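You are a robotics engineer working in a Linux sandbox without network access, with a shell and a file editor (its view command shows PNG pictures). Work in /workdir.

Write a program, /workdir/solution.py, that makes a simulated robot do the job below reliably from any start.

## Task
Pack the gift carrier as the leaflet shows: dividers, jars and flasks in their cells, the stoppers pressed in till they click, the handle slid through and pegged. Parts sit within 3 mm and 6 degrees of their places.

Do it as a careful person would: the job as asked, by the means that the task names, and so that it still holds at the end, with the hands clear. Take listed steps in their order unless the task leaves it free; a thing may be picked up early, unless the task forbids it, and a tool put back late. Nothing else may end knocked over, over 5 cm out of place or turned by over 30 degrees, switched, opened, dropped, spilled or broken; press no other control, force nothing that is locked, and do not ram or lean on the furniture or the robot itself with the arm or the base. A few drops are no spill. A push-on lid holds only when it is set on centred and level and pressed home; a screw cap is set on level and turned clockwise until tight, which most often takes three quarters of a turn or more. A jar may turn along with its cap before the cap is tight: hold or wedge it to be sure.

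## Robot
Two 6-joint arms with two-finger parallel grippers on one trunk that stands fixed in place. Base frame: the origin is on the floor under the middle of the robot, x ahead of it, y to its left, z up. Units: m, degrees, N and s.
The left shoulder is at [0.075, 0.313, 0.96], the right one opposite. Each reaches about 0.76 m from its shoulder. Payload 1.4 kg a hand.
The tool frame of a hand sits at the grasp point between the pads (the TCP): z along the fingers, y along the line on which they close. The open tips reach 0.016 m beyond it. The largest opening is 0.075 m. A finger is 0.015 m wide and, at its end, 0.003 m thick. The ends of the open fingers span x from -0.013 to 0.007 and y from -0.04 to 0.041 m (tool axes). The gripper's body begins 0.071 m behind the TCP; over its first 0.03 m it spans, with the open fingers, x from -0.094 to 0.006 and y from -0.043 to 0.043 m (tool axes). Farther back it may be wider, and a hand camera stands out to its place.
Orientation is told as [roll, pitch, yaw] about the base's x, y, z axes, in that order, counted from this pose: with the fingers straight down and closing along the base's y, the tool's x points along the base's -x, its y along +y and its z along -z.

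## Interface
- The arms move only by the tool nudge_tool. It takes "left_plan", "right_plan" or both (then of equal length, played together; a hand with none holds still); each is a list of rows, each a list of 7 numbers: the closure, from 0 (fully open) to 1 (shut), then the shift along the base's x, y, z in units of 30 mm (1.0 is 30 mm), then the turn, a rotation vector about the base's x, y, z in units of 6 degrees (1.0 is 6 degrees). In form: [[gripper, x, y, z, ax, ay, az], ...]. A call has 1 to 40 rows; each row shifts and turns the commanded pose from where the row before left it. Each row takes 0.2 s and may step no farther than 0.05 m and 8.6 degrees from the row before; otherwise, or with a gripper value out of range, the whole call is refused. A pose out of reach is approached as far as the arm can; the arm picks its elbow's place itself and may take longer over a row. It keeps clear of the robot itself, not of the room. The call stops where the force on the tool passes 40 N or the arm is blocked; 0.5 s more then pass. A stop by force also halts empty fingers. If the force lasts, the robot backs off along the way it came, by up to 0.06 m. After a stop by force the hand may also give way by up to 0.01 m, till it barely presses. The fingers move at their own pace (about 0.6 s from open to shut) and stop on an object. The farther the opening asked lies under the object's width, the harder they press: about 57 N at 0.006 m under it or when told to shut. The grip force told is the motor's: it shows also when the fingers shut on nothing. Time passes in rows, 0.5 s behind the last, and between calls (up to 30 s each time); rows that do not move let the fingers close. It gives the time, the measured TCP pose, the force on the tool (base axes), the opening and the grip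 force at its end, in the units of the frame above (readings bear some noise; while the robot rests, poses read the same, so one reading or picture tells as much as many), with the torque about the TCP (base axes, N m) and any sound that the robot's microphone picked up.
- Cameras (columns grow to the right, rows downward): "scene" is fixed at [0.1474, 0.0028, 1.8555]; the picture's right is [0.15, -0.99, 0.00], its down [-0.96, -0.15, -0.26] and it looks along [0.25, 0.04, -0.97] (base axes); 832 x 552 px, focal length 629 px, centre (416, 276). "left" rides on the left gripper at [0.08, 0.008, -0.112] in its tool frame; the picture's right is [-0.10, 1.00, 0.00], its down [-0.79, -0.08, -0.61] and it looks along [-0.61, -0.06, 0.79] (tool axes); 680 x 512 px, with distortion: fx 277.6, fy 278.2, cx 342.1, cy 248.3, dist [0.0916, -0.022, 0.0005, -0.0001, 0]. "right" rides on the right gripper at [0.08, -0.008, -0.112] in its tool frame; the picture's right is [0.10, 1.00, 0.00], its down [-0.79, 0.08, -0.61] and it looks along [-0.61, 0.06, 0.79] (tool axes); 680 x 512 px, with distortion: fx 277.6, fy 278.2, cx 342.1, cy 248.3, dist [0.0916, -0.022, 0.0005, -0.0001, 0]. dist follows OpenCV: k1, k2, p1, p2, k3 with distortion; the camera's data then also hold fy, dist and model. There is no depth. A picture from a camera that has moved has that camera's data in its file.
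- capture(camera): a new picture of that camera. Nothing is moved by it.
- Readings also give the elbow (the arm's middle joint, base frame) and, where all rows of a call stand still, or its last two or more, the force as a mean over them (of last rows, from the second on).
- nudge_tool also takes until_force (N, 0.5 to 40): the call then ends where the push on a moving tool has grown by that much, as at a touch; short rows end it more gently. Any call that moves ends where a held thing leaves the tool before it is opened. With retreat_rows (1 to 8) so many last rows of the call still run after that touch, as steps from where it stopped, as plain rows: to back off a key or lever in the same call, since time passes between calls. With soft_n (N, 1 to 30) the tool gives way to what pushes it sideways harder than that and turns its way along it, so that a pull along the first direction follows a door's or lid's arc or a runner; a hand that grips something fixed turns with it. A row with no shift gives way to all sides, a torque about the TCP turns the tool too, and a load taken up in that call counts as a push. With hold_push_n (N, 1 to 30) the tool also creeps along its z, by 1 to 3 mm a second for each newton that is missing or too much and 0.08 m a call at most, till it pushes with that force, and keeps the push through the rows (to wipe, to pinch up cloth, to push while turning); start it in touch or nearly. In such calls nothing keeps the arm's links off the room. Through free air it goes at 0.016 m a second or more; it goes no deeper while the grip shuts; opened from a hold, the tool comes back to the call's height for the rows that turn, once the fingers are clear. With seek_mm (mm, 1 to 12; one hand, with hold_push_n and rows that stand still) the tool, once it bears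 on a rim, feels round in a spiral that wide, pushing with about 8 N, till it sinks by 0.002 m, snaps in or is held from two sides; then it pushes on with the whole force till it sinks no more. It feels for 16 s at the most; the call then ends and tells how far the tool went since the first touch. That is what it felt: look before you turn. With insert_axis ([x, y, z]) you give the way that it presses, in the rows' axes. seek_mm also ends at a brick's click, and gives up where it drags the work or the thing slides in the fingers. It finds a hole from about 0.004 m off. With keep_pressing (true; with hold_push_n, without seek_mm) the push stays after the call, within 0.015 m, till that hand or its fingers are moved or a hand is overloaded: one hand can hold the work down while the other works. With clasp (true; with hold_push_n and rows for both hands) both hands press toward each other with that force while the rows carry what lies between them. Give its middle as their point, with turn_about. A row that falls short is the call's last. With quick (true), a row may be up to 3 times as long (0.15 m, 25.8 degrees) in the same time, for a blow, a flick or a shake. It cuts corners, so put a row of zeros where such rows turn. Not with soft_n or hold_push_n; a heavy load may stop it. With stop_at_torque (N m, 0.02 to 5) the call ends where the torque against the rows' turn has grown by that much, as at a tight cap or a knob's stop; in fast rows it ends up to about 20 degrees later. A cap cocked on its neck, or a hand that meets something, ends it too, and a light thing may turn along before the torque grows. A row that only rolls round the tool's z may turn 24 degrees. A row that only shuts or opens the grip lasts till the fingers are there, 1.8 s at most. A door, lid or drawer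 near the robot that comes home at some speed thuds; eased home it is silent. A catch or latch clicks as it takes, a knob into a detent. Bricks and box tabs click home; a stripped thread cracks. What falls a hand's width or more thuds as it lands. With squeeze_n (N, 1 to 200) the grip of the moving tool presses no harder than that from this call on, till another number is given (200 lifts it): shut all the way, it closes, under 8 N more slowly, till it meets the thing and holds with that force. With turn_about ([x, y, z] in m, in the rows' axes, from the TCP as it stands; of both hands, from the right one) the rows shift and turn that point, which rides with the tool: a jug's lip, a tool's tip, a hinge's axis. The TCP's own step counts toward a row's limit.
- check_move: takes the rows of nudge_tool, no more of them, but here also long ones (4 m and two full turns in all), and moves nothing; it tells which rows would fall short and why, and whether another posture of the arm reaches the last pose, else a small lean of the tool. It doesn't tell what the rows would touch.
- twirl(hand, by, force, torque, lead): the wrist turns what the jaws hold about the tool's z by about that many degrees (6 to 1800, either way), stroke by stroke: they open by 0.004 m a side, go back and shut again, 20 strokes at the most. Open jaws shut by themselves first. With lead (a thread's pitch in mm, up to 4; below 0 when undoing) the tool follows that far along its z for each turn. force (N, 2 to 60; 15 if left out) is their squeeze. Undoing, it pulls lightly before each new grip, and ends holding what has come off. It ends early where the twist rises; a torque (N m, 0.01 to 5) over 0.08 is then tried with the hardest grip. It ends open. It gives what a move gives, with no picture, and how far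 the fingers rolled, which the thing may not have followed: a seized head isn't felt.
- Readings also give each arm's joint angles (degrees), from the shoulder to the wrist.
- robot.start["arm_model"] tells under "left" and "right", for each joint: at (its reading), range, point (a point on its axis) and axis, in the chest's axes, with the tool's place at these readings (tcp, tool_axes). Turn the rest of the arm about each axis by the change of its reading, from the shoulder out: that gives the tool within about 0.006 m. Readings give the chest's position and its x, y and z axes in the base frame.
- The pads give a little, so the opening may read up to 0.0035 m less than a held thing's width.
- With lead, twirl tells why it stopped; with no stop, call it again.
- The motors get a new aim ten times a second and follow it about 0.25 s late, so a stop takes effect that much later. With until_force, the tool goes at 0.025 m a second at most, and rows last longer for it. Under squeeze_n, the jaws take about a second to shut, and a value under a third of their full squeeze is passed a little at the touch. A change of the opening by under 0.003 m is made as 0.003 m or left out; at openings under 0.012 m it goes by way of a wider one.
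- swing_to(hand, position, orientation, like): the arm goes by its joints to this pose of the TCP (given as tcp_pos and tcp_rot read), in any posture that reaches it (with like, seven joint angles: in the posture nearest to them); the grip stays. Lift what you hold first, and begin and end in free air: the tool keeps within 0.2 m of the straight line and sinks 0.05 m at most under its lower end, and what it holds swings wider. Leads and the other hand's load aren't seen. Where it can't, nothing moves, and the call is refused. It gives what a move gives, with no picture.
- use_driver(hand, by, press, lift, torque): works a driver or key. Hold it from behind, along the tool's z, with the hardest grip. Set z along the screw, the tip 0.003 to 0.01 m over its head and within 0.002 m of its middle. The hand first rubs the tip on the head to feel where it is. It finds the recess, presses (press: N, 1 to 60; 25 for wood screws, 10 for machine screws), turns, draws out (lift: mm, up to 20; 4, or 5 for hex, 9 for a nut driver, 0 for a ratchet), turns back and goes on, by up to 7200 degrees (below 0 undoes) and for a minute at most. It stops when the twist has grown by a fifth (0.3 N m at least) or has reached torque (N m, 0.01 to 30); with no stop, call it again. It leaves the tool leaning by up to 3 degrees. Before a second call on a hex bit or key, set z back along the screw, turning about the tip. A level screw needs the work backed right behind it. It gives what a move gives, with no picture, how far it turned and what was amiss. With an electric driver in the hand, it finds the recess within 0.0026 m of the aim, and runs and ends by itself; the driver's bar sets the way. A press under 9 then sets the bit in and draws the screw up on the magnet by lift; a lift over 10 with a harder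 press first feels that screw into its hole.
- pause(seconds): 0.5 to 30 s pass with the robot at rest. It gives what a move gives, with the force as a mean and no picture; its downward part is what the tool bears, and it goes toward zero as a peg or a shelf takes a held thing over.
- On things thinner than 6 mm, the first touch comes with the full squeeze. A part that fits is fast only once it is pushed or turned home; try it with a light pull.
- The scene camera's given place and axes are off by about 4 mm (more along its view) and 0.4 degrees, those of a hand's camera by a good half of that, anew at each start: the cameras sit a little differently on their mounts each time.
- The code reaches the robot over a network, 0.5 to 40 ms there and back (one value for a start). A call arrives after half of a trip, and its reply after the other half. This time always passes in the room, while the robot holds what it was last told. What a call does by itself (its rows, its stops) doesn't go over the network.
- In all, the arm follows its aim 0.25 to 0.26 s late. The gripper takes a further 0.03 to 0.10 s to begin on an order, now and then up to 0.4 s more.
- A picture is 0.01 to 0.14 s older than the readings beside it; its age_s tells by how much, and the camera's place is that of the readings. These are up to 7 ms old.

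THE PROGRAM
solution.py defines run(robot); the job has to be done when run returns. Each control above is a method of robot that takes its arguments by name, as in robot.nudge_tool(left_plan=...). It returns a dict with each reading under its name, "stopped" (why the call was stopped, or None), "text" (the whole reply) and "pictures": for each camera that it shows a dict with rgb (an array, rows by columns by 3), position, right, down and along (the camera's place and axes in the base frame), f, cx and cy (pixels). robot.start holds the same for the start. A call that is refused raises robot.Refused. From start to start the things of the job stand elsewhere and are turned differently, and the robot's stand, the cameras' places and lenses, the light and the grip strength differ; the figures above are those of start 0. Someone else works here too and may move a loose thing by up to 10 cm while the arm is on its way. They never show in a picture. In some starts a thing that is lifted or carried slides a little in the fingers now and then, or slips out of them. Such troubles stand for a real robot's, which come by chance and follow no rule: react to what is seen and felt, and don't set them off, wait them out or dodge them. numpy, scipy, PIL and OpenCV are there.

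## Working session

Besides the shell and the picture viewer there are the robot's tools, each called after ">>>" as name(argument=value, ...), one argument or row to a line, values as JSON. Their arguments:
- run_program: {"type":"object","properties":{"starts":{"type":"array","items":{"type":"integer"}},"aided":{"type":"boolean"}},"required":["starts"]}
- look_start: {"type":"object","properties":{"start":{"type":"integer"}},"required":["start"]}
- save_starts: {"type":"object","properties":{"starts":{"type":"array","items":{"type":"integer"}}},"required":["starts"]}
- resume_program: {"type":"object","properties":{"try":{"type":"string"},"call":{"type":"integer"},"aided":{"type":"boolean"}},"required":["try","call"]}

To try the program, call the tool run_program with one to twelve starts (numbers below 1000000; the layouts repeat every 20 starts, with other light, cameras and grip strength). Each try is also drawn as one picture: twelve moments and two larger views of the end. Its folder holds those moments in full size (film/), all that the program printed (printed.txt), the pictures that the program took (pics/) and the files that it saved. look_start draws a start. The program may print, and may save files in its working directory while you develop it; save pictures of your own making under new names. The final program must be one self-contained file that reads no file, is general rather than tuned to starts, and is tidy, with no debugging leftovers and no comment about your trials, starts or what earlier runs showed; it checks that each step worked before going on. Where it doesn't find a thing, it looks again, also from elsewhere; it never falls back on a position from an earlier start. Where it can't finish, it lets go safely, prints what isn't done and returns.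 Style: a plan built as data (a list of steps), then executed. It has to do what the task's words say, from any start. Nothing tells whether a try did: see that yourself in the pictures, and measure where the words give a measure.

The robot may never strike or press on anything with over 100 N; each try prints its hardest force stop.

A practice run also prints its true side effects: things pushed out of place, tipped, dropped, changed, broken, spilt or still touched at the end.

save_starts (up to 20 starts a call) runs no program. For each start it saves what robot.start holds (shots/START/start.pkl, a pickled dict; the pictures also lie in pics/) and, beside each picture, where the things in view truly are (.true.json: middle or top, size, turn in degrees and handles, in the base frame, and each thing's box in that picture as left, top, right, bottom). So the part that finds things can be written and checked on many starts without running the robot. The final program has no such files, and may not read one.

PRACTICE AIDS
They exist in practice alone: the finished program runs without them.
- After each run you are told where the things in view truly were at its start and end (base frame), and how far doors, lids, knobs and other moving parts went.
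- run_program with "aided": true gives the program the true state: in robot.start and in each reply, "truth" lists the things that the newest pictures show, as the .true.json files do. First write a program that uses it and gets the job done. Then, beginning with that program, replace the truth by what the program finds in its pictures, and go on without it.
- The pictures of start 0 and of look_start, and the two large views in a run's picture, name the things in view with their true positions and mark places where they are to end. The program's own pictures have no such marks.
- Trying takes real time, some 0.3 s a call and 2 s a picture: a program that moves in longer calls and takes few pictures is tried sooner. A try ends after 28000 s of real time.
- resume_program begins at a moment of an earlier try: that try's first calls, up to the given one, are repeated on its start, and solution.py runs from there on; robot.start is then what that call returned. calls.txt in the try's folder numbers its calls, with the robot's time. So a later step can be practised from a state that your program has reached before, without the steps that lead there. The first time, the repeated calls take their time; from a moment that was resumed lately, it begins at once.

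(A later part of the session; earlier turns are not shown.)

```bash
cd /workdir; cat src/g_calib* src/h_arm* src/i_rig*
```

```text
# ---------------------------------------------------------------- calibration

ERROR_MEAN = np.r_[np.zeros(6), np.array([0, 0.04, 0.04, 0.6, 1.4, 0]) * DEG, np.zeros(12)]
ERROR_SPREAD = np.r_[np.array([2, 1.5, 1.5, 3, 2, 3]) * DEG, np.array([0.001, 0.02, 0.04, 0.2, 0.3, 0.001]) * DEG,
                     np.repeat([2 * MM, 0.25 * DEG, 1 * MM, 0.03 * DEG], 3)]
TRUNK_SPREAD = np.repeat([40 * MM, 2 * DEG], 3)
JOINT_PLAY = np.array([0.08, 0.04, 0.05, 0.1, 0.12, 0.15]) * DEG


def feature_tracks(views):
    """Points seen in three views or more: the view, the track and the place in the picture of each sighting."""
    sift = cv2.SIFT_create(1400, contrastThreshold=0.02, enable_precise_upscale=True)
    places, looks = [], []
    for view in views:
        keys, look = sift.detectAndCompute(cv2.cvtColor(view.rgb, cv2.COLOR_RGB2GRAY), view.free)
        places.append(view.normalised([key.pt for key in keys]))
        looks.append(np.sqrt(look / look.sum(axis=1, keepdims=True)))
    first = np.cumsum([0] + [len(p) for p in places])
    pairs = []
    for i, j in itertools.combinations(range(len(views)), 2):
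        alike = looks[i] @ looks[j].T
        a = np.arange(len(alike))
        b = alike.argmax(axis=1)
        mutual, best = alike.argmax(axis=0)[b] == a, alike[a, b]
        alike[a, b] = 0
        plane = unit(np.cross(views[j].T[:3, 3] - views[i].T[:3, 3], views[i].rays(places[i])))
        good = mutual & (1 - best < 0.58 * (1 - alike.max(axis=1)))
        good &= np.abs(np.sum(plane * views[j].rays(places[j][b]), -1)) < 0.2
        a, b = a[good], b[good]
        if len(a) < 14:
            continue
        _, agree = cv2.findEssentialMat(places[i][a], places[j][b], np.eye(3), cv2.RANSAC, 0.99, 1 / 280)
        if agree is not None and agree.sum() >= 12 and agree.mean() > 0.5:
            pairs.append(np.c_[a + first[i], b + first[j]][agree[:, 0] > 0])
    pairs = np.concatenate(pairs)
    graph = sparse.coo_matrix((np.ones(len(pairs)), pairs.T), shape=(first[-1], first[-1]))
    track = connected_components(graph, directed=False)[1]
    seen_in = np.repeat(np.arange(len(views)), np.diff(first))
    count = np.bincount(track)
    distinct = np.bincount(np.unique(np.c_[track, seen_in], axis=0)[:, 0])
    keep = ((count >= 3) & (count == distinct))[track]
    return seen_in[keep], np.unique(track[keep], return_inverse=True)[1], np.concatenate(places)[keep]


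def triangulate(cameras, seen_in, track, places):
    rays = unit(np.einsum("nij,nj->ni", cameras[seen_in, :3, :3], np.c_[places, np.ones(len(places))]))
    across = np.eye(3) - rays[:, :, None] * rays[:, None]
    A, b = np.zeros((track.max() + 1, 3, 3)), np.zeros((track.max() + 1, 3, 1))
    np.add.at(A, track, across)
    np.add.at(b, track, across @ cameras[seen_in, :3, 3:])
    return np.linalg.solve(A + 1e-6 * np.eye(3), b)[..., 0]


def camera_jacobian(chain, read):
    """How the camera's pose changes with each of the arm's errors."""
    q = chain.true_angles(read)
    tool, points, axes = chain.frames(q)
    lens = (tool @ chain.mount)[:3, 3]
    joints = np.r_[np.cross(axes, lens - points).T, axes.T]
    stand = np.eye(6)
    stand[:3, 3:] = np.cross(np.eye(3), chain.stand[:3, :3] @ lens).T
    own = np.c_[joints, joints * chain.weight(q), np.kron(np.eye(2), tool[:3, :3])]
    return np.c_[np.kron(np.eye(2), chain.stand[:3, :3]) @ own, stand]


def camera_seat(chain, views):
    """What the sight of its own open fingers tells of a camera's seat, as a mean and a covariance."""
    own = [copy.copy(view) for view in views if view.hands[view.name][1] > OPEN - 2 * MM]
    for view in own:
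        view.T = chain.given_mount
        view.cover([])
    lever = np.eye(6)
    lever[:3, 3:] = np.cross(np.eye(3), chain.given_mount[:3, 3]).T
    match = fit(finger_outline(OPEN), np.eye(4), own, np.linalg.inv(lever) @ freedom(2.3, 0.25), reaches=(12, 5, 3), seeds=1500)
    seat = step_to(chain.given_mount, inverse(match.T) @ chain.given_mount)
    return seat, lever @ match.covariance @ lever.T + np.diag(np.repeat([0.3 * MM, 0.05 * DEG], 3) ** 2)


class Calibration:
    """Bundle adjustment of views under the arms' kinematics, from features and from the edges of known bodies.

    The unknowns are the poses of the views and the bodies, and last the errors of both arms.
    """

    def __init__(self, chains, views, seats):
        self.chains, self.views, self.given = chains, views, [view.T for view in views]
        self.seen_in, self.track, self.places = feature_tracks(views)
        self.mean = np.tile(ERROR_MEAN, 2)
        prior = np.diag(np.tile(ERROR_SPREAD, 2) ** 2) + np.kron(np.ones((2, 2)), np.diag(np.r_[np.zeros(18), TRUNK_SPREAD ** 2]))
        for k, side in enumerate(chains):
            seat = slice(24 * k + 12, 24 * k + 18)
            self.mean[seat], prior[seat, seat] = seats[side]
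        self.information = np.linalg.inv(prior)
        self.points = self.sure = None

    def feature_terms(self, n, scale):
        """The normal equations of the features, and the function that moves their points along with a change."""
        seen_in, track, m = self.seen_in, self.track, len(self.track)
        cameras, focal = np.array([view.T for view in self.views])[seen_in], np.array([view.focal[0] for view in self.views])[seen_in]
        offset = self.points[track] - cameras[:, :3, 3]
        local = np.einsum("nji,nj->ni", cameras[:, :3, :3], offset)
        depth = np.maximum(local[:, 2:], 0.05)
        miss = (local[:, :2] / depth - self.places) * focal[:, None]
        trust = (local[:, 2] > 0.05) / np.sqrt(1 + (norm(miss) / scale) ** 2) / max(0.4, scale / 4)
        lens = np.concatenate([np.eye(2) + np.zeros((m, 1, 1)), -(local[:, :2] / depth)[..., None]], 2)
        by_point = (lens * (focal * trust / depth[:, 0])[:, None, None]) @ np.swapaxes(cameras[:, :3, :3], 1, 2)
        by_camera = np.concatenate([-by_point, np.cross(by_point, offset[:, None])], 2)
        Jp = sparse.bsr_matrix((by_point, track, np.arange(m + 1)), shape=(2 * m, self.points.size)).tocsr()
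        Jc = sparse.bsr_matrix((by_camera, seen_in, np.arange(m + 1)), shape=(2 * m, n)).tocsr()
        residual = (miss * trust[:, None]).ravel()
        blocks = (Jp.T @ Jp + sparse.identity(self.points.size)).tobsr((3, 3))
        blocks.data = np.linalg.inv(blocks.data)
        mixed = Jc.T @ Jp
        self.sure = (np.bincount(track, norm(miss) < 1) >= 3) & (np.trace(blocks.data, axis1=1, axis2=2) < (4 * MM) ** 2)
        return ((Jc.T @ Jc - mixed @ blocks @ mixed.T).toarray(), Jc.T @ residual - mixed @ (blocks @ (Jp.T @ residual)),
                lambda change: self.points - (blocks @ (Jp.T @ residual + mixed.T @ change)).reshape(-1, 3))

    def view_terms(self, n):
        """For each view: how its distance from the expected pose changes, that distance, and its weight."""
        for i, view in enumerate(self.views):
            J = np.eye(6, n, 6 * i)
            spread, expected = np.diag(np.repeat([5 * MM, 0.4 * DEG], 3) ** 2), self.given[i]
            if view.name in self.chains:
                chain, read, first = self.chains[view.name], view.hands[view.name][0], n - 48 + 24 * list(SIDES).index(view.name)
                J[:, first:first + 24] = -camera_jacobian(chain, read)
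                play = J[:, first:first + 6] * JOINT_PLAY
                spread, expected = play @ play.T + np.diag(np.repeat([0.15 * MM, 0.03 * DEG], 3) ** 2), chain.camera(read)
            yield J, step_to(expected, view.T), np.linalg.inv(spread)

    def body_terms(self, n, bodies, blur):
        """The same for each body in each view, and for its standing level at its height."""
        for k, (shape, T, height) in enumerate(bodies):
            own = np.eye(6, n, 6 * (len(self.views) + k))
            yield own[2:5], np.r_[T[2, 3] - height, np.cross(EZ, T[:3, 2])[:2]], np.diag(np.array([0.2 * MM, 0.05 * DEG, 0.05 * DEG]) ** -2)
            for i, view in enumerate(self.views):
                motion, where, strength = outline_terms(shape, T, view, Solids(), int(2 * blur + 1))
                weights = strength * np.exp(-0.5 * (where / blur) ** 2)
                pull = np.sum(weights ** 2 * where, axis=0) / (np.sum(weights ** 2, axis=0) + 1e-12)
                lever = np.eye(6)
                lever[:3, 3:] = np.cross(np.eye(3), T[:3, 3] - view.T[:3, 3]).T
                yield motion.T @ (own - lever @ np.eye(6, n, 6 * i)), -pull, np.diag(weights.max(axis=0, initial=0) / blur ** 2)

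    def adjust(self, scales, bodies=()):
        """One round for each scale of error, in pixels. Bodies are lists of a shape, its pose and its height."""
        n = 6 * (len(self.views) + len(bodies)) + 48
        for round_, scale in enumerate(scales):
            if round_ in (0, 3, 6, 10):
                self.points = triangulate(np.array([view.T for view in self.views]), self.seen_in, self.track, self.places)
            H, g, moved_points = self.feature_terms(n, scale / 3 if bodies else scale)
            errors = np.concatenate([chain.errors for chain in self.chains.values()])
            for J, miss, weight in [*self.view_terms(n), *self.body_terms(n, bodies, scale),
                                    (np.eye(48, n, n - 48), errors - self.mean, self.information)]:
                H, g = H + J.T @ weight @ J, g + J.T @ weight @ miss
            change = -np.linalg.solve(H, g)
            self.points, steps = moved_points(change), change[:-48].reshape(-1, 6)
            for view, step in zip(self.views, steps):
                view.T = stepped(view.T, step)
            for body, step in zip(bodies, steps[len(self.views):]):
                body[1] = stepped(body[1], step)
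            for chain, own in zip(self.chains.values(), (errors + change[-48:]).reshape(2, 24)):
                chain.errors = own


# ---------------------------------------------------------------- moving an arm

ROOM = 20 * MM
TOUCHED = "as much as was asked"
JOINT_COST = np.array([0.45, 0.4, 0.3, 0.2, 0.17, 0.12])


class Arm:
    """An arm with its hand. `goal` is the true pose that it is sent to, and `lead` what its soft joints need on top."""

    def __init__(self, rig, side):
        self.rig, self.side = rig, side
        self.chain = Chain(rig.reply, side)
        self.body, self.hand = hand_solids(side), hand_balls(side)
        self.aim, self.lead = self.read, np.zeros(6)
        self.closure = 0.0
        self.held, self.grip = None, None
        self.offsets = []

    def reading(self, name):
        return self.rig.reply[f"{self.side}_{name}"]

    @property
    def read(self):
        return pose(Rotation.from_euler("xyz", self.reading("tcp_rot"), degrees=True).as_matrix() @ DOWN, self.reading("tcp_pos"))

    @property
    def q(self):
        return self.chain.true_angles(self.read)

    @property
    def T(self):
        return self.chain.place(self.q)

    @property
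    def goal(self):
        return self.chain.place(self.chain.true_angles(stepped(self.aim, -self.lead)))

    @property
    def opening(self):
        return self.reading("opening")

    def links(self, q):
        """Both ends and the radius of the upper arm, the forearm and the two parts of the wrist."""
        _, points, axes = self.chain.frames(q)
        shoulder, elbow, bend, wrist = np.moveaxis(points[..., 1:5, :], -2, 0)
        across = axes[..., 4, :]
        ends = [(shoulder, elbow), (elbow, bend), (bend, wrist + 0.05 * across), (wrist, wrist + 0.07 * across)]
        return [(*np.moveaxis(carry(self.chain.stand, np.stack(pair, -2)), -2, 0), radius)
                for pair, radius in zip(ends, (0.05, 0.048, 0.042, 0.038))]

    def solids(self, q):
        fingers = sum((box((back, front), (s * self.opening / 2 / MM, s * (self.opening / 2 / MM + thick)), (z, ahead))
                       for (ahead, *_), (z, front, back, thick) in zip(FINGER, FINGER[1:]) for s in (1, -1)), Solids())
        return sum((rod(*link) for link in self.links(q)), (self.body + fingers).at(self.chain.place(q)))

    def pieces(self, T, opening):
        """The hand, its camera and the arm as convex sets of points, for what they cover in a picture."""
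        hand = [carry(T, piece) for piece in finger_pieces(opening) + self.body.skins(0.02)]
        return hand + [rod(*link).skins(0.04)[0] for link in self.links(self.chain.solve(T))]

    def balls(self, q, opening, load=()):
        """Middles and radii of balls that fill the arm at a stack of joint angles; `load` are points that ride with the tool."""
        middles, radii, spread = self.hand
        T, load = self.chain.place(q), np.reshape(load, (-1, 3))
        points, radii = [carry(T, middles + np.multiply.outer(opening, spread)), carry(T, load)], [radii, np.zeros(len(load))]
        for (a, b, radius), count in zip(self.links(q)[1:], (7, 3, 3)):
            points.append(np.linspace(a, b, count, axis=-2))
            radii.append(np.full(count, radius))
        return np.concatenate(points, -2), np.concatenate(radii)

    def clearance(self, q, solids, opening, load=()):
        return solids.gap(*self.balls(q, opening, load)).min(axis=-1)

    def send(self, aims, rest=0, **options):
        """Commands a run of poses, as they are read, and tells why the call was stopped, if it was."""
        aims = np.array([self.aim, *aims] + [[self.aim, *aims][-1]] * rest)
        rows = np.c_[np.full(len(aims) - 1, self.closure), step_to(aims[:-1], aims[1:]) / np.repeat([30 * MM, 6 * DEG], 3)]
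        for first in range(0, len(rows), 40):
            self.rig.reply = self.rig.robot.nudge_tool(**{f"{self.side}_plan": rows[first:first + 40].tolist()}, **options)
            sent = aims[first:first + 41]
            self.aim = sent[-1]
            if self.held:
                self.held.T = self.T @ self.grip
            stopped = self.rig.reply["stopped"] or ("out of reach" if "out of reach" in self.rig.reply["text"] else None)
            if stopped:
                passed = stepped(sent[:-1], step_to(sent[:-1], sent[1:]) * np.linspace(0, 1, 20)[:, None, None]).reshape(-1, 4, 4)
                self.aim = passed[norm((passed - self.read)[:, :3, 3]).argmin()] if TOUCHED in stopped else self.read
                self.lead = step_to(self.read, self.aim)
                return stopped
        return None

    def paced(self, poses, pace):
        """Poses along a finely sampled path, one for each row, that start and end gently."""
        steps = step_to(poses[:-1], poses[1:])
        along = np.r_[0, np.cumsum(np.maximum(norm(steps[:, :3]), 0.3 * norm(steps[:, 3:])) + 1e-9)]
        count = int(along[-1] / pace + 1.9)
        speeds = np.minimum(1, 0.4 * np.minimum(np.arange(count) + 1, count - np.arange(count)))
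        while along[-1] / speeds.sum() * speeds.max() > pace:
            speeds = np.insert(speeds, len(speeds) // 2, min(1, speeds.max() + 0.2))
        at = np.interp(np.cumsum(speeds) / speeds.sum() * along[-1], along, np.arange(len(along)))
        whole = np.minimum(at.astype(int), len(steps) - 1)
        return list(stepped(poses[whole], steps[whole] * (at - whole)[:, None]))

    def line(self, *targets, pace=12 * MM, rest=1, **options):
        """Moves the tool in straight lines through true poses."""
        aims = []
        for a, b in zip((self.goal, *targets), targets):
            q = self.chain.solve(stepped(a, step_to(a, b) * np.linspace(0, 1, 12)[:, None]))
            if self.chain.slack(q).min() <= -2 * DEG:
                raise Trouble("the way leads out of reach")
            aims += self.paced(stepped(self.chain.as_read(q), self.lead), pace)
        return self.send(aims, rest, **options)

    def settle(self, target, point=np.zeros(3), within=0.8 * MM, tries=6):
        """Brings a point that rides with the tool to where it is with the tool at the target."""
        stopped = self.line(target, rest=2)
        for attempt in range(tries):
            T = self.T
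            miss, spin = (carry(target, point[None]) - carry(T, point[None]))[0], step_to(T, target)[3:]
            if stopped or (norm(miss) < within and norm(spin) < 1.2 * DEG):
                break
            spin = spin * (norm(spin) > 0.8 * DEG)
            change = np.r_[miss - np.cross(spin, T[:3, :3] @ point), spin] * (1 if attempt == 0 else 0.7)
            self.lead = self.lead + change
            if norm(self.lead[:3]) > 30 * MM:
                raise Trouble("the hand does not get to its place")
            stopped = self.send([stepped(self.aim, change / 2), stepped(self.aim, change)], rest=1)
        return stopped

    def open_to(self, opening):
        self.closure = float(np.clip(1 - opening / OPEN, 0, 1))
        return self.send([], rest=2)

    def route(self, goal, solids, opening):
        """Joint angles to pass on a free way to the goal, found in a lazily checked road map."""
        load = carry(self.grip, self.held.kind.skin) if self.held else ()
        ends = np.array([self.q, goal])
        places, spare = self.chain.place(ends), self.clearance(ends, solids, opening, load) - 1 * MM

        def lean(q):
            return angle_between((self.chain.place(q) @ self.grip)[..., :3, 2], EZ) if self.held and self.held.kind.filled else 0 * q[..., 0]

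        def free(q):
            apart = step_to(places[:, None], self.chain.place(q))
            need = np.min(spare[:, None] + 0.2 * norm(apart[..., :3]) + 0.015 * norm(apart[..., 3:]), axis=0)
            return (self.clearance(q, solids, opening, load) > np.minimum(need, ROOM)) & (lean(q) < lean(ends).max() + 12 * DEG)

        for spread in (0, 0.25, 0.45, 0.8):
            draw = self.rig.draw
            blend = np.clip(draw.uniform(-0.5, 1.5, (1500 if spread else 0, 1)), 0, 1)
            nodes = ends[0] + blend * (goal - ends[0]) + spread * draw.normal(size=(len(blend), 6)) * draw.uniform(size=blend.shape)
            nodes = nodes[(self.chain.slack(nodes) > 3 * DEG) & (lean(nodes) < lean(ends).max() + 8 * DEG)][:300]
            nodes = np.r_[ends, nodes[free(nodes)][:70]] if len(nodes) else ends
            length = norm((nodes[:, None] - nodes) * JOINT_COST)
            cost, checked = length + 0.03, set()
            for _ in range(250):
                before = dijkstra(cost, indices=1, return_predecessors=True)[1]
                if before[0] < 0:
                    break
                path = [0]
                while path[-1] != 1:
                    path.append(before[path[-1]])
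                for a, b in zip(path, path[1:]):
                    if (a, b) not in checked and not free(np.linspace(nodes[a], nodes[b], int(length[a, b] / 0.007) + 3)).all():
                        cost[a, b] = cost[b, a] = 0
                        break
                    checked.add((a, b))
                else:
                    return nodes[path]
        raise Trouble(f"no free way for the {self.side} arm")

    def travel(self, goal, opening=None, rest=2):
        """Goes to true joint angles round all that is known to stand in the way, setting the opening meanwhile."""
        widest = max(self.opening, opening or 0)
        path = self.route(goal, self.rig.obstacles(self), widest)
        if opening is not None:
            self.closure = 1 - opening / OPEN
        self.lead = self.lead * bool(self.held)
        aims = []
        for a, b in zip(path, path[1:]):
            poses = stepped(self.chain.as_read(np.linspace(a, b, 40)), self.lead)
            aims += self.paced(poses if aims else np.r_[self.aim[None], poses[1:]], (28 if self.held else 40) * MM)
        stopped = self.send(aims, rest)
        if stopped:
            raise Trouble(f"the {self.side} arm was stopped on its way: {stopped}")


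# ---------------------------------------------------------------- the robot in its room

STATIONS = np.array([
    [37, -89, 77, 94, -6, 37], [35, -55, 44, 93, -35, -105], [62, -80, 93, 85, -36, -79], [37, -111, 125, 76, -54, -98],
    [-25, -118, 102, 92, 10, 60], [-43, -108, 114, 41, -4, -95], [-14, -97, 90, 85, -2, -26], [-10, -73, 68, 91, 9, -38],
    [-34, -57, 45, 86, 9, -101], [-39, -58, 48, 88, 2, 107], [-34, -77, 92, 77, 63, 98], [34, -72, 67, 75, -3, 104]]) * DEG
TRUNK = box((-400, 145), (-420, 420), (0, 925)) + box((-400, 120), (-120, 120), (0, 1100))
UNSEEN_ROOM = box((-400, 2000), (-2000, 2000), (0, 945)) + box((610, 2000), (-2000, 2000), (0, 1100))


class Rig:
    """The robot with what it knows of its surroundings."""

    def __init__(self, robot):
        self.robot, self.reply = robot, robot.start
        self.draw = np.random.default_rng(0)
        self.arms = {side: Arm(self, side) for side in SIDES}
        self.table = None
        self.overhead = None

    def other(self, arm):
        return next(each for each in self.arms.values() if each is not arm)

    def surroundings(self, *but):
        return TRUNK + (self.table.room + self.table.solids(*but) if self.table else UNSEEN_ROOM)

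    def obstacles(self, arm):
        other = self.other(arm)
        return self.surroundings(arm.held) + other.solids(other.q)

    def station(self, arm, number=0):
        """Joint angles from which a hand's camera sees the table; the first of them is out of the way."""
        s = SIDES[arm.side]
        return STATIONS[number] * [s, 1, 1, 1, s, s]

    def look(self, name):
        view = View(name, self.robot.capture(camera=name)["pictures"][name],
                    {side: (arm.read, arm.opening) for side, arm in self.arms.items()})
        if name in self.arms:
            arm = self.arms[name]
            read = view.T @ inverse(arm.chain.given_mount)
            arm.offsets.append(step_to(read, arm.read))
            view.hands[name] = stepped(read, np.median(arm.offsets, axis=0)), arm.opening
            view.T = arm.chain.camera(view.hands[name][0])
        elif self.overhead is not None:
            view.T = self.overhead
        self.mask(view)
        return view

    def mask(self, view):
        pieces = []
        for side, arm in self.arms.items():
            read, opening = view.hands[side]
            if side == view.name:
                pieces += arm.pieces(view.T @ inverse(arm.chain.mount), opening)[:-6]
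            else:
                pieces += arm.pieces(arm.chain.place(arm.chain.true_angles(read)), opening)
        view.cover(pieces)

    def tour(self):
        """Pictures of the table from all stations of both arms and from above."""
        views = []
        for arm in self.arms.values():
            arm.travel(self.station(arm), OPEN)
        for arm in self.arms.values():
            for number in [*range(1, len(STATIONS)), 0]:
                arm.travel(self.station(arm, number), OPEN if number % 2 == 0 else 0.0)
                views.append(self.look(arm.side))
        return views + [self.look("scene")]

    def calibrate(self, views):
        """Works out the errors of the arms and cameras from the views of a tour, and with them the table."""
        chains = {side: arm.chain for side, arm in self.arms.items()}
        seats = {side: camera_seat(chain, [view for view in views if view.name == side]) for side, chain in chains.items()}
        for side, chain in chains.items():
            chain.errors = np.r_[ERROR_MEAN[:12], seats[side][0], np.zeros(6)]
        for view in views[:-1]:
            view.T = chains[view.name].camera(view.hands[view.name][0])
            self.mask(view)
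        calibration = Calibration(chains, views, seats)
        calibration.adjust([30, 30, 20, 10, 10, 5, 5, 3, 2, 2, 1, 1, 0.7, 0.7, 0.5])
        green = tint_map(views, GREEN, AREA + BOARD * EZ)
        boards = [[shape, find_board(shape, side, views, green).T, BOARD] for shape, side in ((GLASS_BOARD, 1), (CARD_BOARD, -1))]
        calibration.adjust([4, 4, 3, 3, 2, 2, 1.5, 1.5, 1, 1, 1, 1], boards)
        for view in views:
            self.mask(view)
        self.overhead = views[-1].T
        self.table = Table(views, [T for _, T, _ in boards], calibration.points[calibration.sure])

    def park(self, arm):
        if norm(arm.q - self.station(arm)) > 10 * DEG:
            arm.travel(self.station(arm), None if arm.held else OPEN, rest=0)
```

```bash
cd /workdir; cat src/j_find* src/k_plan*
```

```text
# ---------------------------------------------------------------- finding things

CELL = 3 * MM
CLUTTER_HEIGHT = 140
AREA = np.stack(np.meshgrid(np.arange(0.15, 0.78, CELL), np.arange(-0.72, 0.78, CELL), 0.0, indexing="ij"), -1)[:, :, 0]


def cell_of(point):
    return tuple(np.clip(np.round((point[:2] - AREA[0, 0, :2]) / CELL).astype(int), 0, np.array(AREA.shape[:2]) - 1))


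def likeness(view, pixels, tint):
    """How well the colour at the pixels suits a tint, from 0 to 1."""
    if "tones" not in view.cache:
        lightness, a, b = np.moveaxis(lab_image(view), -1, 0)
        hue = np.arctan2(b, a) / np.float32(DEG)
        wood = (np.abs(hue - WOOD[0]) < WOOD[1]) & (np.hypot(a, b) > 25) & (view.free > 0)
        cast, light = (np.median(hue[wood]) - WOOD[0], np.percentile(lightness[wood], 80)) if wood.sum() > 500 else (0, 62)
        view.cache["tones"] = np.dstack([hue - cast, (lightness + 16) / (light + 16)]).astype(np.float32)
    tones = sample(view.cache["tones"], np.round(pixels))
    return np.exp(-0.5 * (((tones[..., 0] - tint[0]) / tint[1]) ** 2 + ((tones[..., 1] - tint[2]) / tint[3]) ** 2))


def tint_map(views, tint, points):
    """How well the views agree that a tint is at each of the points; the nearer a view, the more it counts."""
    total, count = 0.0, 0.3
    for view in views:
        pixels = view.project(points)
        sight = view.T[:3, 3] - points
        weight = sample(view.free, np.round(pixels)) * np.maximum(sight[..., 2], 0) * view.focal[0] / 1000 / dot(sight, sight)
        total, count = total + weight * likeness(view, pixels, tint), count + weight
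    return np.float32(total / count)


def spots_of(mark, votes, yaws):
    """Where a mark that lies about the origin covers votes and has none round it: how well, the place and the yaw."""
    reach = int(norm(mark.halves).max() / CELL) + 6
    span = np.stack(np.meshgrid(*[np.arange(-reach, reach + 1) * CELL] * 2, 0.0, indexing="ij"), -1)[:, :, 0]
    found = []
    for yaw in yaws * DEG:
        gap = mark.gap(span @ turn(yaw * EZ))
        inside, around = gap < CELL / 2, (gap > CELL) & (gap < 5 * CELL)
        response = cv2.filter2D(votes, -1, np.float32(inside / inside.sum() - around / around.sum()))
        peaks = (response == cv2.dilate(response, np.ones((7, 7)))) & (response > 0.07)
        found += zip(response[peaks], AREA[peaks], itertools.repeat(yaw))
    return found


def find_board(shape, side, views, green):
    """A board is an oblong with the table's green all round it, on its own side of the robot."""
    found = spots_of(Solids(np.eye(4), shape.solids.halves[0], [False]), 1 - green, np.arange(-114, -65, 2))
    _, place, yaw = max((spot for spot in found if spot[1][1] * side > 0), key=lambda spot: spot[0])
    T = pose(turn(yaw * EZ), place + BOARD * EZ)
    return fit(shape, T, views, freedom((4, 4, 8), (0.7, 0.7, 1.2)), reaches=(16, 10, 6, 3, 2), seeds=1200)


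def best_views(kind, T, views, others, most):
    """The views that show most of a thing, and largest."""
    points = carry(T, kind.skin[::len(kind.skin) // 14])
    worth = np.array([in_sight(view, points, others).mean() * view.focal[0] / norm(view.T[:3, 3] - points.mean(axis=0))
                      for view in views])
    return [views[k] for k in np.argsort(-worth)[:most] if worth[k] > 0.2 * worth.max()]


def leeway(kind, T, shift, lift, tilt, yaw):
    """How a thing at rest may differ from pose T: in place, height, tilt and yaw, in millimetres and degrees."""
    ways = freedom((shift, shift, lift), (tilt, tilt, yaw))
    if kind.round:
        ways[3:] -= np.outer(T[:3, 2], T[:3, 2] @ ways[3:])
    ways[:3] += np.cross(T[:3, :3] @ kind.middle, ways[3:].T).T
    return ways


def has_tint(kind, T, views, others):
    """Whether the views show a kind's colour where its mark would be."""
    points = carry(T, kind.patch)
    weights, values = [], []
    for view in views:
        values.append(likeness(view, view.project(points[in_sight(view, points, others)]), kind.tint))
        weights.append(np.full(len(values[-1]), view.focal[0] / norm(view.T[:3, 3] - T[:3, 3])))
    return np.concatenate(weights) @ (np.concatenate(values) - 0.24) > 0


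def best_of(kind, poses, views, others):
    """The best match that is reached from some rough poses of one thing."""
    size, shape = kind.radius / MM, kind.shape
    views = best_views(kind, poses[0], views, others, 10)

    def merit(match):
        return match.score * (match.count > 15 * len(views))

    ways = min(2 + size / 8, 7), 1.5, 5 if kind.filled else 150 / size, 12 if kind.round else 3
    rough = [fit(shape, T, views[:5], leeway(kind, T, *ways), others, (14, 10, 6) if size > 30 else (8,)) for T in poses]
    best = max((fit(shape, match.T, views, leeway(kind, match.T, 2, 2, 200 / size, 200 / size), others, (5, 3, 2))
                for match in sorted(rough, key=merit)[-3:]), key=merit) if views else Match(poses[0])
    if not merit(best) or not has_tint(kind, best.T, views, others):
        return Match(best.T)
    for _ in range(3 * (best.score < kind.sure + 0.05)):
        best = max(best, fit(shape, best.T, views, leeway(kind, best.T, 3, 3, 8, 8), others, (12, 6, 3, 2), 1500), key=merit)
    return best


class Table:
    """The table with its two boards and its clutter, and the things of the job on it."""

    def __init__(self, views, boards, points):
        self.boards, self.things = boards, []
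        self.fittings = GLASS_BOARD.solids.at(boards[0]) + CARD_BOARD.solids.at(boards[1])
        on_board = self.fittings.gap(AREA + (BOARD - 5 * MM) * EZ)
        self.ground = np.where(on_board < 0, BOARD, TABLE)
        green = tint_map(views, GREEN, AREA + TABLE * EZ) > 0.5
        first, last = np.argmax(green.mean(axis=1) > 0.2), np.argmax(green.mean(axis=0) > 0.2)
        top = (AREA[..., 0] > AREA[first, 0, 0]) & (AREA[..., 1] > AREA[0, last, 1])
        patches = cv2.morphologyEx(np.uint8(top & ~green & (on_board > 12 * MM)), cv2.MORPH_OPEN, np.ones((23, 23)))
        patches = cv2.connectedComponents(patches)[1]
        clutter = np.isin(patches, np.r_[patches[-1], patches[:, -1]]) & (patches > 0)
        self.edge = AREA[first, 0, 0]
        self.open = top & ~clutter & (AREA[..., 0] < max(T[0, 3] for T in boards) + 0.24)
        self.room = box((self.edge / MM, 2000), (AREA[0, last, 1] / MM, 2000), (0, TABLE / MM)) + self.fittings
        for column in range(0, AREA.shape[1] - 6, 7):
            taken = clutter[:, column:column + 7].any(axis=1)
            if taken.any():
                x, y = AREA[np.argmax(taken), column, :2] / MM
                self.room += box((x, 1200), (y, y + 21), (TABLE / MM, TABLE / MM + CLUTTER_HEIGHT))
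        tall = points[(points[:, 2] > TABLE + CLUTTER_HEIGHT * MM) & (points[:, 0] > boards[0][0, 3] + 0.15)] / MM
        if len(tall) > 10:
            low, high = np.percentile(tall, [3, 97], axis=0)
            self.room += box((low[0] - 15, 1200), (low[1] - 50, high[1] + 50), (TABLE / MM, high[2] + 60))

    def solids(self, *but):
        return sum((thing.solids for thing in self.things if thing not in but), Solids())

    def screens(self, *but):
        """What may stand in a camera's way."""
        return sum((thing.opaque for thing in self.things if thing not in but), self.fittings)

    def of(self, kind):
        return [thing for thing in self.things if thing.kind is kind]

    @property
    def carrier(self):
        return self.of(KINDS["carrier"])[0]

    def put(self, thing, T):
        """Notes a thing's new pose; what is packed moves with the carrier."""
        for packed in self.things:
            if packed.step and thing.kind.shape is CARRIER:
                packed.T = T @ inverse(thing.T) @ packed.T
        thing.T = T

    def guesses(self, kind, views):
        """Groups of rough poses, one for each berth of a kind and each spot that the colours suggest, the best first."""
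        for board, *place in BERTHS.get(kind.name, []):
            yield [self.boards[board] @ pose(p=np.array(place) * MM)]
        views, pieces = [copy.copy(view) for view in views], self.screens().skins(1)[len(self.fittings.poses):]
        for view in views:
            view.cover(view.pieces + pieces)
        found, allowed = [], self.open & (self.ground < BOARD) if kind.shape is CARRIER else self.open
        for rest in kind.rests:
            centre = carry(rest, kind.centre[None])[0]
            points = AREA + (self.ground + centre[2])[..., None] * EZ
            votes = tint_map(views, kind.tint, points)
            if centre[2] < 40 * MM:
                votes = np.where(self.ground < BOARD, 0.5 * votes + 0.5 * (1 - tint_map(views, GREEN, points)) ** 4, votes)
            yaws = np.arange(-180, 0, 4) if not kind.round else np.arange(0, 180, 45 if abs(rest[2, 2]) < 0.9 else 180)
            found += [spot for spot in spots_of(kind.mark.at(moved(rest, -centre)), votes * allowed, yaws) if allowed[cell_of(spot[1])]]
        found.sort(key=lambda spot: -spot[0])
        while found:
            _, place, yaw = found[0]
            found = [spot for spot in found if norm(spot[1] - place) > kind.radius / 4 + 6 * MM
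                     or not kind.round and abs(np.sin(spot[2] - yaw)) > 0.15]
            heights = {self.ground[cell_of(place[:2] + step)] for step in circle(15 * MM, 8)} if allowed is self.open else {TABLE}
            yield [pose(turn(each * EZ), place + height * EZ) @ moved(rest, -carry(rest, kind.centre[None])[0] * [1, 1, 0])
                   for height in sorted(heights) for rest in kind.rests
                   for each in (np.arange(12) * 30 * DEG if kind.round and abs(rest[2, 2]) < 0.9 else [yaw])]

    def fits_in(self, kind, T):
        """Whether a pose keeps clear of what is known, give or take a little."""
        gaps = self.solids().gap(carry(T, kind.core)), self.fittings.gap(carry(T, kind.patch))
        return min(np.percentile(gap, 25) for gap in gaps) > -0.5 * MM

    def search(self, kind, views):
        """Adds the things of a kind that are missing, as far as the views show them."""
        wanted, doubtful = CONTENTS.get(kind.name, 1), []
        if len(self.of(kind)) == wanted:
            return
        groups = ([T for T in poses if self.fits_in(kind, T)] for poses in self.guesses(kind, views))
        for poses in itertools.islice(filter(None, groups), 10 + 2 * wanted):
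            match = best_of(kind, poses, views, self.screens())
            if match.score < kind.sure:
                doubtful += [match] * bool(match.score > kind.sure - 0.1)
            elif self.fits_in(kind, match.T):
                self.things.append(Thing(kind, match.T))
            if len(self.of(kind)) == wanted:
                return
        for match in sorted(doubtful, key=lambda match: -match.score):
            if len(self.of(kind)) < wanted and self.fits_in(kind, match.T):
                self.things.append(Thing(kind, match.T))


# ---------------------------------------------------------------- choosing grips

BACK_OFF = 45 * MM


class Stand:
    """A pose at which a thing is taken or left; it comes and goes along `way`.

    `choices` are the poses that will do for the hand, with the play of the open fingers on each side and a cost.
    A thing may be let go some millimetres `short` of its place, and a card may be taken `askew` by some degrees,
    for it gives in its rack. At the far end of its way it is turned by `swing` degrees.
    """

    def __init__(self, T, way, plays=(4.5,), short=(), askew=(), swing=0):
        self.T, self.way, self.swing = T, np.asarray(way, float), swing
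        hinge = pose(p=47 * MM * EZ)
        poses = ([T] + [moved(T, unit(way) * each * MM) for each in short]
                 + [T @ hinge @ pose(turn(EX * each * DEG)) @ inverse(hinge) for each in askew])
        self.choices = [(each, play * MM, rank + 0.5 * tight) for rank, each in enumerate(poses) for tight, play in enumerate(plays)]

    def lift(self, T, side):
        """The motion that takes a thing from one of the choices to the far end of its way."""
        return pose(turn(EZ * self.swing * SIDES[side] * DEG), self.T[:3, 3] + self.way) @ pose(p=-T[:3, 3])


class Hold:
    """A way to have the hand on a thing at a stand: the thing's pose, the fingers' play and what it costs."""

    def __init__(self, T, play, cost):
        self.T, self.play, self.cost = T, play, cost


def backed(tools, distance):
    return tools @ pose(p=-distance * EZ)


def comfort(arm, tools, widths, play, lift, around, own, daring):
    """What it costs an arm to have its hand at each of a stack of poses on a thing, which comes or goes by the motion `lift`.

    The hand has to be clear of the solids `around`, less `daring`, and of the thing's `own` while it is open.
    """
    far = lift @ tools
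    stages = [(tools, 0, around), (tools, play, around + own), (backed(tools, BACK_OFF / 2), play, around + own),
              (backed(tools, BACK_OFF), play, around + own), (moved(tools, (far - tools)[:, :3, 3] / 3), 0, around), (far, 0, around)]
    angles = np.array([arm.chain.solve(stage[0]) for stage in stages])
    slack = arm.chain.slack(angles).min(axis=0)
    off_axis = norm(arm.chain.frames(angles[0])[1][:, 4, :2] - arm.chain.base[:2])
    live = np.flatnonzero((slack > 2 * DEG) & (off_axis > 0.11))
    room, cost = np.full(len(tools), np.inf), np.full(len(tools), np.inf)
    for q, (_, spare, solids) in zip(angles, stages):
        if len(live):
            balls = arm.balls(q[live], np.minimum(widths[live] + 2 * spare, OPEN))
            room[live] = np.minimum(room[live], solids.gap(*balls, most=10 * MM).min(axis=-1))
            live = live[room[live] > -daring]
    cost[live] = (3 * np.exp(-room[live] / (2 * MM)) + 2 * np.exp(-slack[live] / (6 * DEG))
                  + 0.8 * angle_between(tools[live, :3, 2], -EZ) ** 2 + 0.3 * (angles[0, live, 4:] ** 2) @ [1, 0.3])
    return cost


def holds(rig, arm, thing, stand, grips, widths, daring=0.0):
    """For each grip: the best way for an arm to have it on a thing at a stand."""
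    kind, around = thing.kind, rig.surroundings(thing)
    best = [Hold(stand.T, 0, np.inf)] * len(grips)
    for T, play, price in stand.choices:
        tools = T @ kind.twins @ grips[:, None]
        costs = np.full(tools.shape[:2], np.inf)
        worth_it = (tools[..., 2, 2] < 0) & np.array([[hold.cost > price + 1.5] for hold in best])
        if worth_it.any():
            costs[worth_it] = price + comfort(arm, tools[worth_it], widths[np.nonzero(worth_it)[0]], play,
                                              stand.lift(T, arm.side), around, kind.shape.solids.at(T), daring)
        best = [Hold(T @ kind.twins[row.argmin()], play, row.min()) if row.min() < hold.cost else hold for hold, row in zip(best, costs)]
    return best


def free_spots(rig, thing, count):
    """Places on the table or a board, well apart, with room for a thing and a hand, and the room of each."""
    table, size = rig.table, thing.kind.radius
    solids = table.solids(thing) + table.fittings
    level = cv2.morphologyEx(np.uint8(table.ground < BOARD), cv2.MORPH_GRADIENT, np.ones((3, 3))) == 0
    room, headroom = (
        cv2.distanceTransform(np.uint8(mask & (solids.gap(AREA + (table.ground + height)[..., None] * EZ, most=6 * MM) > 3 * MM)),
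                              cv2.DIST_L2, 5) * CELL for mask, height in ((table.open & level, 6 * MM), (table.open, 36 * MM)))
    reach = np.array([np.abs(norm(AREA[..., :2] - arm.chain.base[:2]) - 0.37) for arm in rig.arms.values()])
    worth = np.where(room > min(size, 30 * MM) + 6 * MM, np.minimum(room, size + 15 * MM) + 0.7 * np.minimum(headroom, 0.11), -9)
    for number in range(count):
        cell = np.unravel_index(np.argmax(worth - 0.3 * [*reach, *[reach.max(axis=0)] * 2][number % 4]), worth.shape)
        if worth[cell] > 0:
            yield AREA[cell] + table.ground[cell] * EZ, room[cell]
        worth[norm(AREA - AREA[cell]) < size + 40 * MM] = -9


def stopovers(rig, thing):
    """Stands at which a thing can be put down to be taken anew, each with a cost."""
    kind = thing.kind
    for place, room in free_spots(rig, thing, 8):
        for rest in kind.stopovers:
            upright = kind.round and rest[2, 2] > 0.9
            for yaw in [0] if upright else np.arange(0, 360 if kind.round else 180, 30) * DEG:
                T = pose(turn(yaw * EZ), place) @ moved(rest, -carry(rest, kind.middle[None])[0] * [1, 1, 0])
                if upright or room > kind.radius + 4 * MM:
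                    yield Stand(T, 35 * MM * EZ), 2 + 4 * (kind.filled and not upright) + 2 * np.exp(-room / (40 * MM))


def first_leg(rig, thing, goal):
    """The arm, the grip, the hold and the next stand on the cheapest way to bring a thing to its goal."""
    kind, arms = thing.kind, list(rig.arms.values())
    askew = np.array([5, 10, 15]) * np.sign(thing.T[0, 1]) if kind.tint is CARD and thing.T[2, 2] > 0.9 else ()
    here = Stand(thing.T, thing.way_out, (7.5, 3.5), askew=askew)
    for daring in (0, 3 * MM):
        stands, tolls, found = [here, goal], [0, 0], []
        for more in ([], stopovers(rig, thing)):
            for stand, toll in more:
                stands.append(stand)
                tolls.append(toll)
            found += [[holds(rig, arm, thing, stand, kind.grips, kind.widths, daring) for arm in arms] for stand in stands[len(found):]]
            costs = np.array([[[hold.cost for hold in row] for row in rows] for rows in found])
            costs[0] += thing.handicap
            legs = np.array([(costs + cost + kind.costs).min(axis=(1, 2)) + toll + 0.1 for cost, toll in zip(costs, tolls)])
            total, before = dijkstra(legs, indices=1, return_predecessors=True)
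            if total[0] < 8 or not np.isfinite(costs[0]).any():
                break
        if before[0] >= 0:
            arm, grip = np.unravel_index((costs[0] + costs[before[0]] + kind.costs).argmin(), costs.shape[1:])
            return arms[arm], grip, found[0][arm][grip], stands[before[0]]
    raise Trouble(f"no way to handle the {kind.name}")


def vantage(rig, arm, points, across, solids, screens):
    """Joint angles from which a hand's camera sees the points well, looking along the axis `across` if it can."""
    count, draw, centre = 20000, rig.draw, points.mean(axis=0)
    bearing, rise, roll, pitch = draw.uniform([-180, 8, -180, -28], [180, 70, 180, 4], (count, 4)).T[..., None] * DEG
    distance = draw.uniform(0.15, 0.36, (count, 1))
    along_ray = turn(bearing * EZ) @ turn((np.pi / 2 + rise) * EY) @ turn(roll * EZ)
    cameras = pose(along_ray @ turn(pitch * EX), centre - distance * along_ray[..., 2])
    q = arm.chain.solve(cameras @ inverse(arm.chain.mount))
    worth = (0.25 + np.abs(along_ray[..., 2] @ across) ** 2) / distance[:, 0] - 0.5 * norm(np.nan_to_num(q - arm.q) * JOINT_COST)
    live = np.flatnonzero((arm.chain.slack(q) > 5 * DEG) & (norm(arm.chain.frames(q)[1][:, 4, :2] - arm.chain.base[:2]) > 0.12))
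    live = live[np.argsort(-worth[live])][:900]
    live = live[arm.clearance(q[live], solids, OPEN) > ROOM][:60]
    if not len(live):
        raise Trouble(f"the {arm.side} camera cannot get a view")
    return q[max(live, key=lambda k: worth[k] * (1 - screens.hides(points, cameras[k, :3, 3]).mean()) ** 2)]


def berth_for_carrier(rig, carrier):
    """The pose, square and near the robot, to which the carrier can be slid, or its own if that is as good."""
    table = rig.table
    around = table.solids(carrier) + table.fittings
    outline = carrier.kind.skin[(carrier.kind.skin[:, 2] < 30 * MM) & (np.abs(carrier.kind.skin[:, :2]) > [0.1, 0.07]).any(axis=1)]
    x, y, yaw = np.meshgrid(np.arange(0.30, 0.5, 0.01), carrier.T[1, 3] + np.arange(-0.06, 0.061, 0.006), np.arange(-105, -74, 5) * DEG)
    poses = np.r_[carrier.T[None], pose(turn(yaw.reshape(-1, 1) * EZ), np.c_[x.ravel(), y.ravel(), np.full(x.size, TABLE)])]
    poses = poses[(poses[:, 0, 3] > table.edge + 0.088) | (np.arange(len(poses)) == 0)]
    gaps = around.gap(carry(poses, outline[::3])).min(axis=1)
    cost = (((poses[:, 0, 3] - 0.36) / 0.04) ** 2 + (poses[:, 1, 3] / 0.15) ** 2 + ((heading(poses[:, :3, 0]) / DEG + 90) / 8) ** 2
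            + 6 * np.exp(-gaps / (8 * MM)))
    cost[0] -= 1.5
    for k in np.argsort(cost):
        passed = stepped(carrier.T, step_to(carrier.T, poses[k]) * np.linspace(0, 1, 12)[:, None])
        if k == 0 or around.gap(carry(passed, outline)).min() > min(6 * MM, gaps[0] - 2 * MM):
            return poses[k] if k else None
```

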